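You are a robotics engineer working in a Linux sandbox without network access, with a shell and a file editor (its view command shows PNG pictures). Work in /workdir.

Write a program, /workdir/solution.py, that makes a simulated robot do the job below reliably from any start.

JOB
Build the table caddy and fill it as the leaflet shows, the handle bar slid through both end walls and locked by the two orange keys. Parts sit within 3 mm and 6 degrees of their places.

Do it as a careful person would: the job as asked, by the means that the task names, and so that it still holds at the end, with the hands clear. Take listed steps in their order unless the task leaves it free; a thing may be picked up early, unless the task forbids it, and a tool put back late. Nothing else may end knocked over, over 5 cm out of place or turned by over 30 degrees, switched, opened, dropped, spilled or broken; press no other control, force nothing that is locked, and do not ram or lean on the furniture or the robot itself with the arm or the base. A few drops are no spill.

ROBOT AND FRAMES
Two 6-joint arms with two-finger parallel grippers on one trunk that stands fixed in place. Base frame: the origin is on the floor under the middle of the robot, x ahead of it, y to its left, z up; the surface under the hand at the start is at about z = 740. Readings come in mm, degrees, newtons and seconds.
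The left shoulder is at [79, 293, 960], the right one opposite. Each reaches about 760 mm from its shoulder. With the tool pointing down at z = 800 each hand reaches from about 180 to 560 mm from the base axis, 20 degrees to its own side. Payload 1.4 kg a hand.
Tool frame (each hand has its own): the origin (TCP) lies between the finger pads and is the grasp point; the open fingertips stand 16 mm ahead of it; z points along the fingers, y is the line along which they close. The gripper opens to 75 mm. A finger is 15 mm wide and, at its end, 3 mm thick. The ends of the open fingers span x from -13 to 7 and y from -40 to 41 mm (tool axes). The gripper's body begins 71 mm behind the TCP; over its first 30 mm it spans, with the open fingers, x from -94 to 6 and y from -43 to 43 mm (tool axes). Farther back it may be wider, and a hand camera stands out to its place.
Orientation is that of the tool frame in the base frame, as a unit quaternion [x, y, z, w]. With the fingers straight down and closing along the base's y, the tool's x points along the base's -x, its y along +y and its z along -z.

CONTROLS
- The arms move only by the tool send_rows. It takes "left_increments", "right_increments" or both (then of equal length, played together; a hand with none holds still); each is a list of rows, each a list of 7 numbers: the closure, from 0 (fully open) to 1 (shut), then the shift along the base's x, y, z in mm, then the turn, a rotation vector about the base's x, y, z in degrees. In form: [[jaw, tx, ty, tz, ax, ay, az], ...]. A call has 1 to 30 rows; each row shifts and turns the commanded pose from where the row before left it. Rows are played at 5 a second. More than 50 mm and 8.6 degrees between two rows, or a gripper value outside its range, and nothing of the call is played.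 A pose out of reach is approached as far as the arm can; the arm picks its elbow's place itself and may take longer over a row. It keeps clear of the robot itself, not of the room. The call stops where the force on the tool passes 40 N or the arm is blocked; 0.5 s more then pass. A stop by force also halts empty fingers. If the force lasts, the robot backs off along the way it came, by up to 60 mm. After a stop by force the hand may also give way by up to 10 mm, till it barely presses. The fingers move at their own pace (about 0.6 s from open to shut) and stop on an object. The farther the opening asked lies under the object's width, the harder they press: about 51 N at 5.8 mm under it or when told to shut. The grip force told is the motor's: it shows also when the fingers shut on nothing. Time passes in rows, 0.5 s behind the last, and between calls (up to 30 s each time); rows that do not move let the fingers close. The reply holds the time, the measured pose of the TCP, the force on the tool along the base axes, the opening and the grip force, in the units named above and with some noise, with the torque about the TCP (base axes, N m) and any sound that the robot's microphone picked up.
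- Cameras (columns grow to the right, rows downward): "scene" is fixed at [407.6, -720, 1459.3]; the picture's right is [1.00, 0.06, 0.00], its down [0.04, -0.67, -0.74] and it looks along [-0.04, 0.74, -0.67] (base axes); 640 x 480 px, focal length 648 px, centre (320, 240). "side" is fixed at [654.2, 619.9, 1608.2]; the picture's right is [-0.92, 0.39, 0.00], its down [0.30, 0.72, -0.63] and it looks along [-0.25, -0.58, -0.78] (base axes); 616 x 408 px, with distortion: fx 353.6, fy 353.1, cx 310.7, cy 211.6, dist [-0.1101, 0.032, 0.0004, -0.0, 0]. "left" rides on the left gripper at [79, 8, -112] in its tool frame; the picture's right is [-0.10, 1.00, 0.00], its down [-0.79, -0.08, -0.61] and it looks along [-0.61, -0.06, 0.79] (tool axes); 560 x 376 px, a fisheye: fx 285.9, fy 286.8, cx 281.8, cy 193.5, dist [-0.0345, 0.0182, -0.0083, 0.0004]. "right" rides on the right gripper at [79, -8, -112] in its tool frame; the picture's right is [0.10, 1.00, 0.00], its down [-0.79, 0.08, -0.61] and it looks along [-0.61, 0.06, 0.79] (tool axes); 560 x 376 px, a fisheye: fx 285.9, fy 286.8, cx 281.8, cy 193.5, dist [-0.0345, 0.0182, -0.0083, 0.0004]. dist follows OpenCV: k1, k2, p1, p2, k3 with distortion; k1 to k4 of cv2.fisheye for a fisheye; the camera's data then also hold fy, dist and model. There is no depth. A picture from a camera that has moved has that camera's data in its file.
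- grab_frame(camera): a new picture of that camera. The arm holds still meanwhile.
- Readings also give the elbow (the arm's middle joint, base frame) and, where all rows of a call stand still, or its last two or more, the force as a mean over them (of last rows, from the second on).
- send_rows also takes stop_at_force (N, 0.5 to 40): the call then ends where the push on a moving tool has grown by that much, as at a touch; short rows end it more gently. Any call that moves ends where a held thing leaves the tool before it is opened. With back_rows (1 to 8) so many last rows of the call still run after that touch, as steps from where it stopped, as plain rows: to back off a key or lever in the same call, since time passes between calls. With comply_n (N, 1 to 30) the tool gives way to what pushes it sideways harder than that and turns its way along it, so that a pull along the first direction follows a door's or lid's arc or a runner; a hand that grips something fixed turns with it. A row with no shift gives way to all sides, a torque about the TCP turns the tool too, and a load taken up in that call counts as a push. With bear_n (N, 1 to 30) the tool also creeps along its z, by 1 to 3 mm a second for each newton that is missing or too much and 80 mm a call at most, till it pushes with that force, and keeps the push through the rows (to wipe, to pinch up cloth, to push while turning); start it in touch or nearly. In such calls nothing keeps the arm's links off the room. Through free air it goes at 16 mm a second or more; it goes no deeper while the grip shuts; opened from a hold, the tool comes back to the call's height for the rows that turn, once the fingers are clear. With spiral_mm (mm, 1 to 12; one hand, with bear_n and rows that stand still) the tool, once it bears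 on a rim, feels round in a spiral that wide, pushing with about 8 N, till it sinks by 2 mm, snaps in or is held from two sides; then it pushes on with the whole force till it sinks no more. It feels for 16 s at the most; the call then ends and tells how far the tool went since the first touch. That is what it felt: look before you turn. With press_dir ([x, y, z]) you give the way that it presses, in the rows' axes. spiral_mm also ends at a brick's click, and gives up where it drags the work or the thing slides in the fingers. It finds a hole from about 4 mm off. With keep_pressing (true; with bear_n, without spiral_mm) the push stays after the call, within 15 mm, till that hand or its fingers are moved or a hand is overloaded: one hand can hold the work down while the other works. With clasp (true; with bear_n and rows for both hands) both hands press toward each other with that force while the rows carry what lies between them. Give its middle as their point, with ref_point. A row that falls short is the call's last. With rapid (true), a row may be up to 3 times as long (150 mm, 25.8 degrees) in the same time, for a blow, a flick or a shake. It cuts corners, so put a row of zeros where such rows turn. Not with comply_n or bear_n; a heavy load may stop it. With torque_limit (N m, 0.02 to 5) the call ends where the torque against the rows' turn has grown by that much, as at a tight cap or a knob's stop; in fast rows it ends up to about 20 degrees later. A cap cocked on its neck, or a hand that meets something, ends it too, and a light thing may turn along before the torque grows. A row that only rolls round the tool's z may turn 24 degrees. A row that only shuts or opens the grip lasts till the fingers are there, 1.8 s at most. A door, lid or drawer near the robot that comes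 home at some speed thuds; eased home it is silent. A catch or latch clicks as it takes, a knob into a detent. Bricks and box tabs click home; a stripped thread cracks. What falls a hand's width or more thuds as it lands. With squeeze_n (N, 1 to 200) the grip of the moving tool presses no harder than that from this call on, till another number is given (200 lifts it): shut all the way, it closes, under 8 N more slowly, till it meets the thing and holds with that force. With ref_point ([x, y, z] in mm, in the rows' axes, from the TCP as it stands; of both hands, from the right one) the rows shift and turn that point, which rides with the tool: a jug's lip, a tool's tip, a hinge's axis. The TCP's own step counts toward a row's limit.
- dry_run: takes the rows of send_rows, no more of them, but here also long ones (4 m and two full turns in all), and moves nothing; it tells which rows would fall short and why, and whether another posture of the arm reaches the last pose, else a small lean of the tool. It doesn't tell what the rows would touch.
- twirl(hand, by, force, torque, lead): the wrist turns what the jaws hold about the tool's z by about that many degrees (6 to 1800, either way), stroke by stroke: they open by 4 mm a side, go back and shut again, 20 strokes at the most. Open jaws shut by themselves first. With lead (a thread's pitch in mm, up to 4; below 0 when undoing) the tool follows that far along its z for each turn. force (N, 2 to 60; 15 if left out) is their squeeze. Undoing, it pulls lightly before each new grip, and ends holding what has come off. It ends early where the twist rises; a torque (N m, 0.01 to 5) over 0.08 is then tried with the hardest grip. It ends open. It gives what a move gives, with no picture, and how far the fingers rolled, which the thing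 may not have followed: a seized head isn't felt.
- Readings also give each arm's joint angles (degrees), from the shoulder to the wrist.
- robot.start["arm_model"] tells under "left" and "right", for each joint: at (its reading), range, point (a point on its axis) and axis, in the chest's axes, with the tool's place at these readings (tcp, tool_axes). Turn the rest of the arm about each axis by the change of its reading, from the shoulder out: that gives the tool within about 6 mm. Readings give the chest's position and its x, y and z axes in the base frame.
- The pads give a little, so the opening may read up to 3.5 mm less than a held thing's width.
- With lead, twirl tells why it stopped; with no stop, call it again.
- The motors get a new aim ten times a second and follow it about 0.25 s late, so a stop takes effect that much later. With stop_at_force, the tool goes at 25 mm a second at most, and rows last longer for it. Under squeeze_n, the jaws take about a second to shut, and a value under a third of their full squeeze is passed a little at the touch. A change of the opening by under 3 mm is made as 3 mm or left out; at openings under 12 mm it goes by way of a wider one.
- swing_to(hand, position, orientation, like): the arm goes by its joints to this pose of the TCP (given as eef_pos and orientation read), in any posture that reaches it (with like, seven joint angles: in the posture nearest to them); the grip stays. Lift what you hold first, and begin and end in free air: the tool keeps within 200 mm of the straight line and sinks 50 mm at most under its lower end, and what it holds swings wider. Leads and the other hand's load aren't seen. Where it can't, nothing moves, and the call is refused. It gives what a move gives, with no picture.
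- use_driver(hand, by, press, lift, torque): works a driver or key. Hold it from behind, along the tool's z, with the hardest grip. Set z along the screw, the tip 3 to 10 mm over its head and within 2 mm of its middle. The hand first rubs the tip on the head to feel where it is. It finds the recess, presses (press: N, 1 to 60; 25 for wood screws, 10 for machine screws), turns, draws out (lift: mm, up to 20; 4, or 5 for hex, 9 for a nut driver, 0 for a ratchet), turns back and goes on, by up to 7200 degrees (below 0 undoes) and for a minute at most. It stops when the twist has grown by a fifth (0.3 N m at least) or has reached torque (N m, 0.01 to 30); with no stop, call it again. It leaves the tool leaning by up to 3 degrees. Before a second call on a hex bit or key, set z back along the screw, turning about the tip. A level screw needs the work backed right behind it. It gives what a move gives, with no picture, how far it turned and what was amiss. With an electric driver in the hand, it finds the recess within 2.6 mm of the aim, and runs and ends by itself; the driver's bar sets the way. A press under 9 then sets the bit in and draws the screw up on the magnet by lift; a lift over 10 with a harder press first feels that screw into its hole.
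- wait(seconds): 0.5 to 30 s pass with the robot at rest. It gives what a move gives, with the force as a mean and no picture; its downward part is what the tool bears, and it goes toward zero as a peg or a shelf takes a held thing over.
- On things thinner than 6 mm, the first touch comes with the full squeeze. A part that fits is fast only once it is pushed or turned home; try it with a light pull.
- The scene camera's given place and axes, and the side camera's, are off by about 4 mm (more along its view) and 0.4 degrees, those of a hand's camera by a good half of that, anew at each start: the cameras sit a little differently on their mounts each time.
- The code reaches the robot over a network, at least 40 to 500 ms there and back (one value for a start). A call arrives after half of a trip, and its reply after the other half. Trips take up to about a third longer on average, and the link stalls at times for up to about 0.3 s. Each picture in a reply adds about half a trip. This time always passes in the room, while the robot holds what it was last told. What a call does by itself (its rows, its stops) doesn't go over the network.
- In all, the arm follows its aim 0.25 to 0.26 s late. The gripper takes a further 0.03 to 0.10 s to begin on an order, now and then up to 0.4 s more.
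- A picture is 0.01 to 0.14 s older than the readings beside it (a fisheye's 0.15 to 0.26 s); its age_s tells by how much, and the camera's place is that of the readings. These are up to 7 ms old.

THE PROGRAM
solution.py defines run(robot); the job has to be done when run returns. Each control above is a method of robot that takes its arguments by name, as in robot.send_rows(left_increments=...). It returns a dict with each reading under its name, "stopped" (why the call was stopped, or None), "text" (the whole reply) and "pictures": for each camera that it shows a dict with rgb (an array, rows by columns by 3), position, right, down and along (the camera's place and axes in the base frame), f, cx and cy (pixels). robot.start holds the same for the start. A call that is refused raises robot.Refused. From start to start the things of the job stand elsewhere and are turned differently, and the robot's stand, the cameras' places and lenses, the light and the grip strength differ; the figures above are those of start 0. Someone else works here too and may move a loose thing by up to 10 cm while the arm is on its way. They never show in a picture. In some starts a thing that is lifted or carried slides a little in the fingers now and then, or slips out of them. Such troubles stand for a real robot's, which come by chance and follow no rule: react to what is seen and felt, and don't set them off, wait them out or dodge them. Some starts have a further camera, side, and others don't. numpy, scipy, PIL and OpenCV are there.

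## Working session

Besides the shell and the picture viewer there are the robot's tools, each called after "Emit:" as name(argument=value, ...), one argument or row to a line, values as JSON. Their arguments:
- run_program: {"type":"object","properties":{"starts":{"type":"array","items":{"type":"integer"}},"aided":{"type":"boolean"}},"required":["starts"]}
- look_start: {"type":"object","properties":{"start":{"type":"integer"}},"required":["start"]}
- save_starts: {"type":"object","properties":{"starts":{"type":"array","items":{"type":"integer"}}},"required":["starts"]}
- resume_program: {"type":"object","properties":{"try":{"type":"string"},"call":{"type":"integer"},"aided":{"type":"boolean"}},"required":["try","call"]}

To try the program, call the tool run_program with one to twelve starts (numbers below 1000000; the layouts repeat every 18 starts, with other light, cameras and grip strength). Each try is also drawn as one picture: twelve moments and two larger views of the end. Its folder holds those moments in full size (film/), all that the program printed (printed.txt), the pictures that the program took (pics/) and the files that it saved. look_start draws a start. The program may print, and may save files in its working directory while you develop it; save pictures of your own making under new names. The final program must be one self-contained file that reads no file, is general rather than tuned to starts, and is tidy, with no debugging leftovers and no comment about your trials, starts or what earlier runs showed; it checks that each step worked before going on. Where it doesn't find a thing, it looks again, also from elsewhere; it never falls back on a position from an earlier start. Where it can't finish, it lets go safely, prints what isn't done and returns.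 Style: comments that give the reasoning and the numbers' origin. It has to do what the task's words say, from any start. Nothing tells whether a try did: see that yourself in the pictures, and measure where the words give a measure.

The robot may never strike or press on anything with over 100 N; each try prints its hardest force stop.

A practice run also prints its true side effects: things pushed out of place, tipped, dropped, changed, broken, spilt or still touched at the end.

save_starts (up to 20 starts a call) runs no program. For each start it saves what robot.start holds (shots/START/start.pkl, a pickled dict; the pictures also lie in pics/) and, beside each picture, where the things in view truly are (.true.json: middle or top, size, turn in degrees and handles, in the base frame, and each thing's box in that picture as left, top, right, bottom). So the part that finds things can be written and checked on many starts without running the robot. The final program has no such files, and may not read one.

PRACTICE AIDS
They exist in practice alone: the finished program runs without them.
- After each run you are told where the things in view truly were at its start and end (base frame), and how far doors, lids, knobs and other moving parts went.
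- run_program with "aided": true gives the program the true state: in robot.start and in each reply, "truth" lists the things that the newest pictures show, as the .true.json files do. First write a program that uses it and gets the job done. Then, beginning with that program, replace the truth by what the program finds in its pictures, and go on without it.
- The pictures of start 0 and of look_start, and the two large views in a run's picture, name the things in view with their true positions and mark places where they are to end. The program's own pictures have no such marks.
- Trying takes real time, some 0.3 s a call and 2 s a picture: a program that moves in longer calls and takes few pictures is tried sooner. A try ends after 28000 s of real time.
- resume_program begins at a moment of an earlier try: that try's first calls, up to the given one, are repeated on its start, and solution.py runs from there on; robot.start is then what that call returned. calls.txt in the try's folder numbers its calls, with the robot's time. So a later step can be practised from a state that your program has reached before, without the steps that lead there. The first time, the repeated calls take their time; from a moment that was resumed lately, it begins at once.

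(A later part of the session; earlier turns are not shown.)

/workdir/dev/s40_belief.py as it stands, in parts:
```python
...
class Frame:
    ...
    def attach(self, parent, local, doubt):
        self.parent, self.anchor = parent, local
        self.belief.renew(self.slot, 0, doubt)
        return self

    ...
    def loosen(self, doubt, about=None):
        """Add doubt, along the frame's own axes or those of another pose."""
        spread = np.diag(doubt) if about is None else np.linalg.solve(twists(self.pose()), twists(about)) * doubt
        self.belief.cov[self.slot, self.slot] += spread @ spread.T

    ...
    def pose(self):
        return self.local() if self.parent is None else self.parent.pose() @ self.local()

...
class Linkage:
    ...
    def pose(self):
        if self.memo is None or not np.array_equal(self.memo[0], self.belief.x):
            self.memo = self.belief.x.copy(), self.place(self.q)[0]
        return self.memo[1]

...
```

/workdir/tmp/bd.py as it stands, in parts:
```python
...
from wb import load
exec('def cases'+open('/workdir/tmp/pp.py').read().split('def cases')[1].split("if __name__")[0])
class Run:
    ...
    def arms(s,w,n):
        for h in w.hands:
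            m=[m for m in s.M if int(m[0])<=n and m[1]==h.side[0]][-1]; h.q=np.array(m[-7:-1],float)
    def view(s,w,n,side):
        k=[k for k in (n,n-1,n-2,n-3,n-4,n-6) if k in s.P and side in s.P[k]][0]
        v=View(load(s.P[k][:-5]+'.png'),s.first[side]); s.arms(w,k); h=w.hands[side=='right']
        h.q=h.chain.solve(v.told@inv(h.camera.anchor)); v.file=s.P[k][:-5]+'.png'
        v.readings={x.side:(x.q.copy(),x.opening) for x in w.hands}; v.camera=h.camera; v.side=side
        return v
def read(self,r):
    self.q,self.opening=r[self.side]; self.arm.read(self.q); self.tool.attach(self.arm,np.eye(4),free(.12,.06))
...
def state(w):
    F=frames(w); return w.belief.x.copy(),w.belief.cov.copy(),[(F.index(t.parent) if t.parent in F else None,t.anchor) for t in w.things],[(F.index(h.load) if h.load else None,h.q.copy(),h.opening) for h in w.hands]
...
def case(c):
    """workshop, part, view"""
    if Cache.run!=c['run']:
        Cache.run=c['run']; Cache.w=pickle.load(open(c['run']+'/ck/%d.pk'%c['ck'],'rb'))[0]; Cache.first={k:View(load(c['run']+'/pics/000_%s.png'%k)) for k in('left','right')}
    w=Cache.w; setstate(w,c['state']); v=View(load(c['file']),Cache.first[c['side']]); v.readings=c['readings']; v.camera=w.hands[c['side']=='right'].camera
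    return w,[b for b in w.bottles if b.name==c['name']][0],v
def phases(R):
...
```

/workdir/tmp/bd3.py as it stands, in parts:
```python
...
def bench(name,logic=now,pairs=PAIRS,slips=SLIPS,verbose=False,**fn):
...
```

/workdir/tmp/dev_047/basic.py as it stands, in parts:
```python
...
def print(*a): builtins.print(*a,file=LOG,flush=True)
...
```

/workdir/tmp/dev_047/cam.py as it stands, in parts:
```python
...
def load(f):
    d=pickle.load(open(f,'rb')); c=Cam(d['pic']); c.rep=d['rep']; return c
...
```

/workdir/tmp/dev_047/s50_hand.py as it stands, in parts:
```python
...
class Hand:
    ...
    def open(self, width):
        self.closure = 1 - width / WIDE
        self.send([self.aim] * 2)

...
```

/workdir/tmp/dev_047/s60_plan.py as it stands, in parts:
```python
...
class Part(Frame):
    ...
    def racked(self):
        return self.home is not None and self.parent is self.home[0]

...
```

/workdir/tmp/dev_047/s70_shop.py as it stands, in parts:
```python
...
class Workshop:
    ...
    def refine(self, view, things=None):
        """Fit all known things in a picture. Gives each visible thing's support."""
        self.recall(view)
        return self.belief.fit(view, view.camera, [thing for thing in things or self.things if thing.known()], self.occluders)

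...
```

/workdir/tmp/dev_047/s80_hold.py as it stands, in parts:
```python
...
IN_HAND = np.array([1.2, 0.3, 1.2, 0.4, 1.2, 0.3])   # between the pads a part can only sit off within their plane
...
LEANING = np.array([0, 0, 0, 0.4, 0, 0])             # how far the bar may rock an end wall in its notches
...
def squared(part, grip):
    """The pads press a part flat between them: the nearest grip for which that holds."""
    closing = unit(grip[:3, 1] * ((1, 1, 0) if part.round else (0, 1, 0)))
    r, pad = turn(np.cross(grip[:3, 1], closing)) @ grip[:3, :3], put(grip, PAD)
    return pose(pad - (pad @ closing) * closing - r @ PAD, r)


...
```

```bash
cd /workdir; export OMP_NUM_THREADS=1; cat dev/s82_site.py | sed -n 1,200p; python - <<'E'
s=open('tmp/bd.py').read()
a=s.index("if __name__")
open('tmp/sd.py','w').write('''"""offline set: the first inspections of sheets, bar and keys"""
from bd import *
out=[]
for run in sys.argv[1:]:
    R=Run(run); cks=[(i,int(l.split()[3]),l.split(None,4)[4]) for i,l in enumerate(R.L) if 'CHECKPOINT' in l and len(l.split())>4]
    for (i,ck,last),(j,_,name) in zip(cks,cks[1:]):
        lines=R.L[i+1:j]
        if name in('base','views','failure') or last=='views' or 'shaker' in name or 'bottle' in name or name not in lines[0]: continue
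        w,_=pickle.load(open(run+'/ck/%d.pk'%ck,'rb')); p=w.todo[last!='base'][0]; row=[]; cs=[]
        if p.name!=name: continue
        hand=w.hands['right' in lines[0]]; hand.opening=p.opening
        for l in lines:
            n=int(l[1:].split()[0]) if l.startswith('[') else 0
            if 'TROUBLE' in l or ' gate ' in l or 'lifted' in l or 'guess '+name in l: break
            if ' shut ' in l:
                R.arms(w,n); hand.read({hand.side:(hand.q,p.width-.6)})
                grip=squared(p,inv(p.pose())@hand.pose())
                hand.load,hand.span=p,p.width; p.attach(hand.tool,inv(grip),EXACT).loosen(IN_HAND,hand.pose()@pose(PAD))
            if ' look ' in l:
                side={'l':'left','r':'right'}[l.split()[3]]; v=R.view(w,n,side)
                if hand.load and side!=hand.side: p.loosen(IN_HAND*(.5,.2,.5,.2,.5,.2),hand.pose()@pose(PAD))
                if p.racked(): p.loosen(4*LEANING)
                if hand.load: cs.append(dict(run=run,n=n,name=name,index=w.things.index(p),side=side,own=side==hand.side,held=True,file=v.file,readings=v.readings,state=state(w),ck=ck))
                sup=w.refine(v); row.append('%s%s%d'%('H' if hand.load else 't','o' if side==hand.side else 'p',100*sup.get(p,-.01)))
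                if len(cs)==2: break
        print(run[-10:],name,*row,flush=True); out+=cs*(len(cs)==2)
pickle.dump(out,open('tmp/sd%s.pk'%sys.argv[1][-2:],'wb'))
''')
s=s.replace("return w,[b for b in w.bottles if b.name==c['name']][0],v","return w,w.things[c['index']] if 'index' in c else [b for b in w.bottles if b.name==c['name']][0],v")
open('tmp/bd.py','w').write(s)
E
python tmp/sd.py runs/045_* runs/046_start4* > tmp/o1.txt 2>&1 & python tmp/sd.py runs/046_start5* runs/047_* > tmp/o2.txt 2>&1; wait; cat tmp/o1.txt tmp/o2.txt | awk '{print $1,$2,$(NF-1),$NF}' | paste - - - - - - | cut -c1-200; ls tmp/sd*.pk
```

```text
from s81_salvage import *

# ---------------------------------------------------------------- a place to work


def levels(spots):
    """The base's poses on the table for rows of x, y and yaw."""
    return np.array([level(x, y, TABLE + 12, yaw) for x, y, yaw in spots])


class Planner(Salvager):
    def steps(self):
        """The parts in the leaflet's order, each with its seat in the base's axes."""
        return (list(zip(self.walls, (level(0, y, 0) for y in (-PITCH, 0, PITCH)))) + [(self.cross, level(0, 0, 0, 90))]
                + list(zip(self.bottles, (level(x, y, 0) for y in (-28, 28) for x in (-28, 28))))
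                + list(zip(self.ends, (level(x, 0, 0, 90) for x in (PITCH, -PITCH)))) + [(self.bar, level(0, 0, BAR_Z))]
                + list(zip(self.keys, (level(x, 0, BAR_Z + 3, 90) for x in (KEY_X, -KEY_X)))))

    def pick_options(self):
        """For each part, as things will stand at its turn: (hand, grips, tool poses, costs) for the best ways to take it."""
        options, gone = {}, [self.base]
        for part, _ in self.steps():
            gone.append(part)
            options[part] = []
            for hand in self.hands:
                costs, tools = pick_costs(hand, part, part.pose(), self.obstacles(gone, part.pose()[0, 3]))
                best = np.argsort(costs)[:min(20, np.isfinite(costs).sum())]
                if len(best):
                    options[part].append((hand, part.grips[best], part.pose() @ tools[best], costs[best]))
            if not options[part]:
                raise Trouble(f"no way to take the {part.name}")
        return options

    def site_costs(self, sites, options):
        """The arms' strain over the whole job with the base at each of these poses; collisions aren't looked at."""
        total = np.zeros(len(sites))
        for part, seat in self.steps()[::-1]:
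            if not part.round:
                fit = np.isfinite(total)
                total[fit] += np.min([(seat_costs(hand, part, sites[fit] @ seat, grips, None).min(2) + costs).min(1, initial=np.inf)
                                      for hand, grips, _, costs in options[part]], 0)
        return total

    def job_cost(self, site, options, parked):
        """The same for one pose, with all that will be in the way at each step."""
        total, built, gone = 0, [(BASE, site)], [self.base] + parked
        for part, seat in self.steps():
            gone.append(part)
            bodies = self.obstacles(gone, site[0, 3] + 100) + built
            totals = [np.inf]
            for hand, grips, tools, costs in options[part]:
                costs = costs + seat_costs(hand, part, site @ seat, grips, bodies).min(1)
                if part not in parked:   # the caddy may also hinder the hand that takes the part
                    places = stations(tools, part.lift * Z, part.standoff)
                    costs += 3 * np.maximum(8 - room_at(places, hand_balls(part.opening), built).reshape(-1, 3).min(1), 0)
                totals.append(costs.min())
            total += min(totals)
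            built.append((part.shape, site @ seat))
            if not np.isfinite(total):
                break
        return total

    def base_room(self, sites, bodies):
        """The gap between the base at these poses and the bodies or the table's edge, over which it may jut by a corner."""
        return np.minimum(room_at(sites, self.base.skin, bodies), sites[:, 0, 3] - self.front - 66)

    def in_the_way(self, sites, margin):
        """For each bottle and pose of the base, whether they are closer than the margin."""
        axes = [put(part.pose(), np.outer((0, 35, 70), Z)) * (1, 1, 0) + (TABLE + 6) * Z for part in self.bottles]   # it may lie on its side
        return np.array([room_at(np.linalg.inv(sites), np.c_[axis, np.full(3, 21)], [(BASE, np.eye(4))]) < margin for axis in axes])

    def good_sites(self):
        """Poses of the base at which the whole job can be done, best first; None stands for where it is."""
        options, here = self.pick_options(), self.base.pose()
        fixed = self.obstacles([self.base] + self.bottles, here[0, 3] + 110)
        spots = np.stack(np.meshgrid(np.arange(0, 200, 18) + max(self.front + 80, 280), np.arange(-160, 220, 18), np.arange(-90, 90, 15)), -1)
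        sites = np.concatenate([[here], levels(spots.reshape(-1, 3))])
        room = self.base_room(sites, fixed)
        fit = room > np.r_[5, np.full(len(sites) - 1, 12)]
        moved = (np.arange(len(sites)) > 0)[fit]
        sites, blocked = sites[fit], self.in_the_way(sites[fit], 25) & moved
        # moving the base or a bottle has its own risks
        extra = 1.0 * moved + 1.0 * blocked.sum(0) + moved * np.exp(-room[fit] / 15)
        costs, found = self.site_costs(sites, options) + extra, []
        for i in np.argsort(costs)[:min(40, np.isfinite(costs).sum())]:
            if len(found) < 8 or costs[i] < min(cost for cost, _ in found) - 8 or not moved[i]:
                cost = self.job_cost(sites[i], options, [part for part, hit in zip(self.bottles, blocked[:, i]) if hit]) + extra[i]
                self.note("   site", sites[i, :2, 3], round(yaw_of(sites[i])), round(costs[i], 2), round(cost, 2), blocked[:, i].sum(), "" if moved[i] else "here")
                found += [(cost, sites[i] if moved[i] else None)] * int(np.isfinite(cost))
        return [site for _, site in sorted(found, key=lambda entry: entry[0])]

    def plan_slide(self, hand, grip, goal, bodies):
        """Poses, a row apart, through which this grip can drag the base to the goal (x, y, yaw)."""
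        here, balls = self.base.pose(), hand_balls(self.base.width)
        start = np.r_[here[:2, 3], yaw_of(here)]
        scale, end_room = np.array([1, 1, 1.6]), self.base_room(levels([start, goal]), bodies)   # a corner moves 1.6 mm a degree

        def free_of_all(spots):
            sites = levels(spots)
            away = np.linalg.norm((spots[:, None] - [start, goal]) * scale, axis=2)
            free = self.base_room(sites, bodies) > np.minimum(9, (end_room - 0.7 + 0.06 * np.maximum(away - 40, 0)).min(1))
            q = hand.solve(sites @ grip)
            return free & np.isfinite(strain(hand, q)) & (arm_room(hand, q, balls, bodies) > 2)

        for count in (0, 250):
            nodes = start + self.rng.random((count, 1)) * (goal - start) + self.rng.normal(0, (35, 35, 20), (count, 3))
            nodes = np.vstack([start, goal, nodes[free_of_all(nodes)] if count else nodes])
            lengths = np.linalg.norm((nodes[:, None] - nodes) * scale, axis=2)

            def passable(first, second):
                legs = [np.linspace(nodes[i], nodes[j], int(lengths[i, j] / 7) + 3) for i, j in zip(first, second)]
                return np.logical_and.reduceat(free_of_all(np.vstack(legs)), np.cumsum([0] + [len(leg) for leg in legs[:-1]]))

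            way = shortest(lengths + 20, passable)
            if way:
                return levels(np.vstack([np.linspace(nodes[i], nodes[j], int(lengths[i, j] / 7) + 3) for i, j in zip([0] + way, way)]))
        return None

    def plan_move(self, site):
        """The hand, its grip on the base and the base's way to the site; round the bottles, if that can be done."""
        base, here = self.base, self.base.pose()
        grips, own = (base.turns[:, None] @ base.grips).reshape(-1, 4, 4), np.tile(base.grip_costs, 2)
        grips, own = np.concatenate([grips, grips @ pose(r=rot(Z, 180))]), np.r_[own, own + np.tile(4 * base.grip_costs, 2)]
        nearest = wrap(yaw_of(site) - yaw_of(here), 180)
        blocking = [part for part, hit in zip(self.bottles, self.in_the_way(site[None], 25)[:, 0]) if hit]
        for gone in (blocking, self.bottles):
            bodies, options = self.obstacles([base] + gone, here[0, 3] + 110), []
            for spin in (nearest, nearest - 180 * np.sign(nearest)):
                goal = np.r_[site[:2, 3], yaw_of(here) + spin]
                for hand in self.hands:
                    costs = station_costs(hand, base, levels([goal, np.r_[here[:2, 3], yaw_of(here)]])[:, None] @ grips, 0, bodies, base.opening)
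                    options += [(cost, hand, grip, goal) for cost, grip in zip(costs.sum(0) + own + abs(spin) / 90, grips) if np.isfinite(cost)]
            for _, hand, grip, goal in sorted(options, key=lambda option: option[0])[:4]:
                way = self.plan_slide(hand, grip, goal, bodies)
                if way is not None:
                    return hand, grip, way
        return None

    def spare_seats(self, part, busy):
        """Free places on the table for a part, nearest first; busy: poses of the base that have to stay clear."""
        spots, corners = self.table_spots(), put(part.shape.axes, part.shape.corners)
        places = np.array([level(x, y, TABLE - corners[:, 2].min()) for x, y in spots])
        room = np.minimum(room_at(places, part.skin, self.bodies([part])), room_at(places, part.skin, [(BASE, site) for site in busy]) - 10)
        costs = np.linalg.norm(spots - part.pose()[:2, 3], axis=1) - np.minimum(np.linalg.norm(spots - busy[-1][:2, 3], axis=1), 220) * 2 - 4 * room
        return [Seat(None, places[i]) for i in np.argsort(costs) if room[i] > 30][:60:6]

    def set_aside(self, part, busy):
        """Stand a part on a free place on the table."""
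        seats = self.spare_seats(part, busy)
        if not seats:
            raise Trouble(f"no free place for the {part.name}")
        hand, seat, _ = self.bring(part, next((seat for seat in seats if self.can_seat(part, seat)), seats[0]))
        hand.glide(seat.tool(part, 8 * Z))
        self.look(hand)
        hand.glide(seat.tool(part, -2 * Z), 2, pressed=True)
        hand.relax()
        self.release(hand, None, seat.local @ pose(seat.offset(part)[:3] * (1, 1, 0)), flat(1.5, 0))

    def drag_base(self, hand, grip, way):
        base = self.base
        self.straddle(hand, base, grip)
        held = inv(base.pose()) @ hand.pose()
        held = shifted(grip, (held[:3, 3] - grip[:3, 3]) * (1, 0, 1) - 1.6 * np.sign(grip[1, 3]) * Y)   # the fingers draw the web between them
        hand.shut()
        self.note("   shut", hand.opening)
        if hand.holds(base.width):
            hand.trace(way @ held, pressed=True)
            self.note("   dragged", hand.opening)
        place = hand.pose() @ inv(held)
        hand.relax()
        hand.open(base.width + 2)
        base.attach(None, level(*place[:2, 3], TABLE + 12, yaw_of(place)), flat(3, 3))
        hand.glide(shifted(hand.pose(), 35 * Z), 4)
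        if self.look(hand).get(base, 1) < SEEN:
            self.recover(base)

    def place_base(self):
        """Drag the base to where both arms can work on it, unless it lies at such a place. True if it was there."""
        for part in self.bottles:
            if self.holder(part):
                self.set_aside(part, [self.base.pose()])
        for site in self.good_sites():
            if site is None:
                return True
            move = self.plan_move(site)
            if move is None:
                continue
            hand, grip, way = move
            self.note("move base", hand.side, grip[:3, 3], grip[:3, 0], way[-1][:2, 3], yaw_of(way[-1]), len(way))
            swept = hand.solve(way[::3] @ grip)
            for part, near, nearer in zip(self.bottles, self.in_the_way(way[-1:], 25), self.in_the_way(way, 4)):
                if near.any() or nearer.any() or arm_room(hand, swept, hand_balls(self.base.opening), [(part.shape, part.pose())]).min() < 2:
                    self.set_aside(part, list(way[::-5][::-1]))
            if self.reach_for(hand, self.base, grip, self.base.opening, True):
                self.drag_base(hand, grip, way)
            return False
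        raise Trouble("no place on the table suits the job")
45_start42 side Hp86 Ho86	45_start42 tabbed Hp93 Ho100	45_start42 side Hp89 Ho65	45_start42 cross Hp90 Ho88	45_start42 end Hp93 Ho96	45_start42 end to96 to89
45_start42 handle Hp84 Ho88	45_start42 key Hp92 Ho-1	45_start42 key Hp100 Ho100	45_start45 side Hp90 Ho50	45_start45 tabbed Hp95 Ho100	45_start45 side Hp66 Ho49
45_start45 cross Hp98 Ho68	45_start45 end Hp68 Ho93	45_start45 end Hp91 Ho84	45_start45 handle Hp88 Ho93	45_start45 key Hp93 Ho100	45_start45 key Hp100 Ho100
45_start48 side Hp79 Ho61	45_start48 tabbed Hp92 Ho100	45_start48 side Hp63 Ho59	45_start48 cross Hp93 Ho90	45_start48 end Hp78 Ho84	45_start48 end Hp71 Ho100
45_start48 handle Hp89 Ho92	45_start48 key Hp76 Ho100	45_start48 key Hp95 Ho-1	45_start49 side Hp79 Ho68	45_start49 tabbed Hp57 Ho100	45_start49 side Hp27 Ho77
45_start49 cross Hp85 Ho100	45_start49 end Hp80 Ho95	45_start49 end to89 to91	45_start49 handle Hp80 Ho80	45_start49 key Hp94 Ho100	45_start49 key Hp97 Ho-1
46_start40 side Hp97 Ho86	46_start40 tabbed Hp99 Ho98	46_start40 side Hp78 Ho74	46_start40 cross Hp93 Ho77	46_start40 end Hp71 Ho95	46_start40 end Hp95 Ho73
46_start40 handle Hp86 Ho88	46_start40 key Hp95 Ho100	46_start40 key Hp97 Ho100	46_start46 side Hp74 Ho66	46_start46 tabbed Hp83 Ho100	46_start46 side Hp91 Ho92
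46_start46 cross Hp94 Ho82	46_start46 end Hp81 Ho81	46_start46 end Hp72 Ho97	46_start46 handle Hp77 Ho92	46_start46 key Hp85 Ho100	46_start46 key Hp85 Ho100
46_start52 side Hp84 Ho64	46_start52 tabbed Hp84 Ho88	46_start52 side to97 to87	46_start52 cross Hp84 Ho92	46_start52 end Hp79 Ho79	46_start52 end Hp86 Ho80
46_start52 handle Hp75 Ho95	46_start52 key Hp97 Ho100	46_start52 key Hp93 Ho93	46_start53 side Hp63 Ho53	46_start53 tabbed Hp80 Ho96	46_start53 side Hp52 Ho74
46_start53 cross Hp98 Ho95	46_start53 end Hp92 Ho68	46_start53 end to93 to86	46_start53 handle Hp85 Ho95	46_start53 key Hp100 Ho100	46_start53 key Hp90 Ho-1
47_start41 side Hp91 Ho77	47_start41 tabbed Hp87 Ho100	47_start41 side Hp76 Ho60	47_start41 cross Hp75 Ho64	47_start41 end Hp77 Ho97	47_start41 end Hp73 Ho72
47_start41 handle Hp83 Ho93	47_start41 key Hp79 Ho100	47_start41 key Hp95 Ho100	47_start43 side Hp92 Ho63	47_start43 tabbed Hp97 Ho100	47_start43 side Hp93 Ho65
47_start43 cross Hp98 Ho56	47_start43 end Hp89 Ho66	47_start43 end Hp61 Ho50	47_start43 handle Hp91 Ho91	47_start43 key Hp93 Ho83	47_start43 key Hp93 Ho100
47_start44 side Hp89 Ho85	47_start44 tabbed Hp90 Ho97	47_start44 side Hp85 Ho93	47_start44 cross Hp77 Ho72	47_start44 end Hp75 Ho97	47_start44 end Hp87 Ho69
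47_start44 handle Hp87 Ho93	47_start44 key Hp100 Ho100	47_start44 key Hp76 Ho93	47_start47 side Hp77 Ho93	47_start47 tabbed Hp88 Ho93	47_start47 side Hp72 Ho98
47_start47 cross Hp90 Ho79					
tmp/sd42.pk
tmp/sd52.pk
```

```bash
cd /workdir; export OMP_NUM_THREADS=1; cat > tmp/sd2.py <<'E'
import bd3; from bd3 import *
S=pickle.load(open('tmp/sd42.pk','rb'))+pickle.load(open('tmp/sd52.pk','rb'))
PP=[(a,b) for a,b in zip(S[::2],S[1::2]) if not(a['run'][-2:]=='49' and a['name']=='side wall')]
SL=[(0,0,0),(6,0,0),(-4,0,0),(0,6,0),(0,12,1),(2,2,5)]
def make(gain,lim,least=20):
  def joint(w,p,pads,va,vb):
    s=[w.refine(v,[p]).get(p,1) for v in (va,vb)]; V=[v for v in (va,vb) if v.shown.get(p,0)>least]
    if not V: return s
    m=np.mean([x for x,v in zip(s,(va,vb)) if v in V])
    for k in (3,8):
        if m<lim:
            before=w.belief.x.copy(),w.belief.cov.copy(); p.loosen(IN_HAND*(k,1,k,1,k,1),pads); t=np.mean([w.refine(v,[p]).get(p,0) for v in V])
            if t>max(m+gain,0.45): m=t
            else: w.belief.x,w.belief.cov=before
    return m,m
  return joint
if __name__=='__main__':
  k=sys.argv[1]
  if k=='now': bench('now',now,PP,SL)
  if k=='joint': bench('joint',make(.1,.75),PP,SL)
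E
(time python tmp/sd2.py now > tmp/o1.txt 2>&1) 2>&1 | grep real & (python tmp/sd2.py joint > tmp/o2.txt 2>&1); wait; cat tmp/o1.txt tmp/o2.txt
```

```text
real	3m8.163s
now      side sup 0.81/0.72 min 0.53  own shift 1.2 max 5.7 | misses>2.5mm [0 0 0 0 0] >4 [0 0 0 0 0] of 21
now      tabb sup 0.88/0.98 min 0.56  own shift 1.0 max 1.8 | misses>2.5mm [0 0 0 0 0] >4 [0 0 0 0 0] of 12
now      cros sup 0.90/0.82 min 0.76  own shift 1.0 max 1.6 | misses>2.5mm [0 0 0 3 0] >4 [0 0 0 1 0] of 12
now      end  sup 0.80/0.84 min 0.61  own shift 1.2 max 7.5 | misses>2.5mm [0 0 0 6 0] >4 [0 0 0 2 0] of 19
now      hand sup 0.85/0.91 min 0.76  own shift 0.9 max 1.8 | misses>2.5mm [1 1 1 6 0] >4 [1 0 0 2 0] of 11
now      key sup 0.92/0.99 min 0.76  own shift 1.2 max 2.0 | misses>2.5mm [ 2  2  3 15  0] >4 [ 0  0  0 12  0] of 22
joint    side sup 0.77/0.77 min 0.57  own shift 1.2 max 5.7 | misses>2.5mm [0 0 0 0 0] >4 [0 0 0 0 0] of 21
joint    tabb sup 0.93/0.93 min 0.78  own shift 1.0 max 1.8 | misses>2.5mm [0 0 0 0 0] >4 [0 0 0 0 0] of 12
joint    cros sup 0.86/0.86 min 0.69  own shift 1.0 max 1.6 | misses>2.5mm [0 0 0 1 0] >4 [0 0 0 0 0] of 12
joint    end  sup 0.82/0.82 min 0.56  own shift 1.2 max 7.5 | misses>2.5mm [0 0 0 5 0] >4 [0 0 0 2 0] of 19
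joint    hand sup 0.88/0.88 min 0.80  own shift 0.9 max 1.8 | misses>2.5mm [0 1 1 7 0] >4 [0 0 0 3 0] of 11
joint    key sup 0.92/0.92 min 0.76  own shift 1.2 max 2.0 | misses>2.5mm [3 2 4 7 0] >4 [0 0 0 5 0] of 22
```

```bash
cd /workdir; export OMP_NUM_THREADS=1; cat > tmp/sd3.py <<'E'
from sd2 import *
k=sys.argv[1]
ALL=[(a,b) for a,b in zip(C,C[1:]) if a['held'] and not a['own'] and b['own'] and b['name']==a['name'] and b['run']==a['run']]
if k=='s': bench('j.9',make(.1,.9),PP,SL,verbose=False)
if k=='b': bench('j.9',make(.1,.9),ALL,SLIPS)
E
(time python tmp/sd3.py s > tmp/o1.txt 2>&1) 2>&1 | grep real & (timeout 570 python tmp/sd3.py b > tmp/o2.txt 2>&1); wait; cat tmp/o1.txt tmp/o2.txt
```

```text
real	5m9.547s
j.9      side sup 0.77/0.77 min 0.57  own shift 1.2 max 5.7 | misses>2.5mm [0 0 0 0 0] >4 [0 0 0 0 0] of 21
j.9      tabb sup 0.93/0.93 min 0.78  own shift 1.0 max 1.8 | misses>2.5mm [0 0 0 0 0] >4 [0 0 0 0 0] of 12
j.9      cros sup 0.86/0.86 min 0.69  own shift 1.0 max 1.6 | misses>2.5mm [0 0 0 1 0] >4 [0 0 0 0 0] of 12
j.9      end  sup 0.82/0.82 min 0.56  own shift 1.2 max 7.5 | misses>2.5mm [0 0 0 5 0] >4 [0 0 0 2 0] of 19
j.9      hand sup 0.88/0.88 min 0.80  own shift 0.9 max 1.8 | misses>2.5mm [1 1 1 6 0] >4 [1 0 0 3 0] of 11
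j.9      key sup 0.92/0.92 min 0.76  own shift 1.2 max 2.0 | misses>2.5mm [1 2 4 5 0] >4 [0 0 0 4 0] of 22
j.9      salt sup 0.76/0.76 min 0.40  own shift 1.1 max 2.7 | misses>2.5mm [3 2 6 6 4] >4 [2 1 6 2 2] of 26
j.9      pepp sup 0.81/0.81 min 0.65  own shift 1.1 max 3.5 | misses>2.5mm [0 2 6 2 5] >4 [0 0 4 0 1] of 24
j.9      sauc sup 0.72/0.72 min 0.60  own shift 1.0 max 3.4 | misses>2.5mm [4 2 5 2 3] >4 [1 1 1 1 2] of 28
j.9      must sup 0.80/0.80 min 0.70  own shift 0.8 max 2.5 | misses>2.5mm [0 0 2 0 0] >4 [0 0 0 0 0] of 25
```

```bash
cd /workdir; python - <<'E'
import glob,re,numpy as np
R={}
for f in sorted(glob.glob('runs/04[567]_*/log.txt')):
    L=open(f).read().split('\n')
    for i,l in enumerate(L):
        m=re.search(r'\] checked (.*?) \[',l)
        if not m: continue
        n=m[1].replace(' ','')[:6]; looks=[x for x in L[max(i-8,0):i] if ' look ' in x][-2:]
        s=[[int(v) for v in re.findall(n+r':(\d+)',x)] for x in looks]
        lo=[min(x) for x in s if x]
        R.setdefault(n,[]).append((np.mean(lo) if lo else -1,f[5:16],l[:5],s))
for n,r in R.items():
    r.sort(key=lambda x:x[0]); print(n,len(r),'median',r[len(r)//2][0]); [print('    ',*x) for x in r[:3]]
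E
```

```text
sidewa 24 median 69.5
     62.0 046_start52 [74 1 [[79], [85, 45]]
     62.0 046_start53 [65 1 [[80], [57, 44]]
     63.5 045_start48 [66 1 [[64, 100], [63]]
tabbed 12 median 94.5
     75.0 046_start53 [94 1 [[93], [57]]
     83.0 045_start49 [108  [[93], [73]]
     85.5 047_start47 [121  [[97], [74]]
crossd 12 median 57.5
     48.5 046_start52 [224  [[83], [14]]
     51.5 045_start42 [203  [[91], [12]]
     51.5 047_start47 [204  [[72], [31]]
saltsh 15 median 61.0
     46.0 045_start49 [221  [[42], [50]]
     48.0 047_start43 [246  [[54], [42]]
     51.0 045_start48 [228  [[60], [42]]
pepper 16 median 52.5
     32.5 047_start47 [321  [[14], [51]]
     37.5 045_start49 [259  [[50], [25]]
     38.5 045_start48 [267  [[35], [42]]
sauceb 18 median 63.5
     41.0 047_start43 [339  [[52], [30]]
     44.5 047_start43 [356  [[63], [26]]
     51.0 046_start52 [369  [[49], [53]]
mustar 15 median 64.5
     1.5 047_start47 [420  [[0], [3]]
     26.5 045_start48 [337  [[53], [0]]
     50.5 046_start46 [325  [[58], [43]]
endwal 22 median 73.0
     34.5 045_start48 [386  [[69, 73], [0]]
     42.5 045_start45 [448  [[67, 79], [18]]
     47.0 047_start41 [493  [[59, 74], [67, 35]]
key 22 median 94.0
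     53.0 047_start41 [636  [[16, 100], [90]]
     62.0 046_start46 [555  [[36, 100], [88]]
     64.5 047_start44 [654  [[66, 59], [93, 70]]
```

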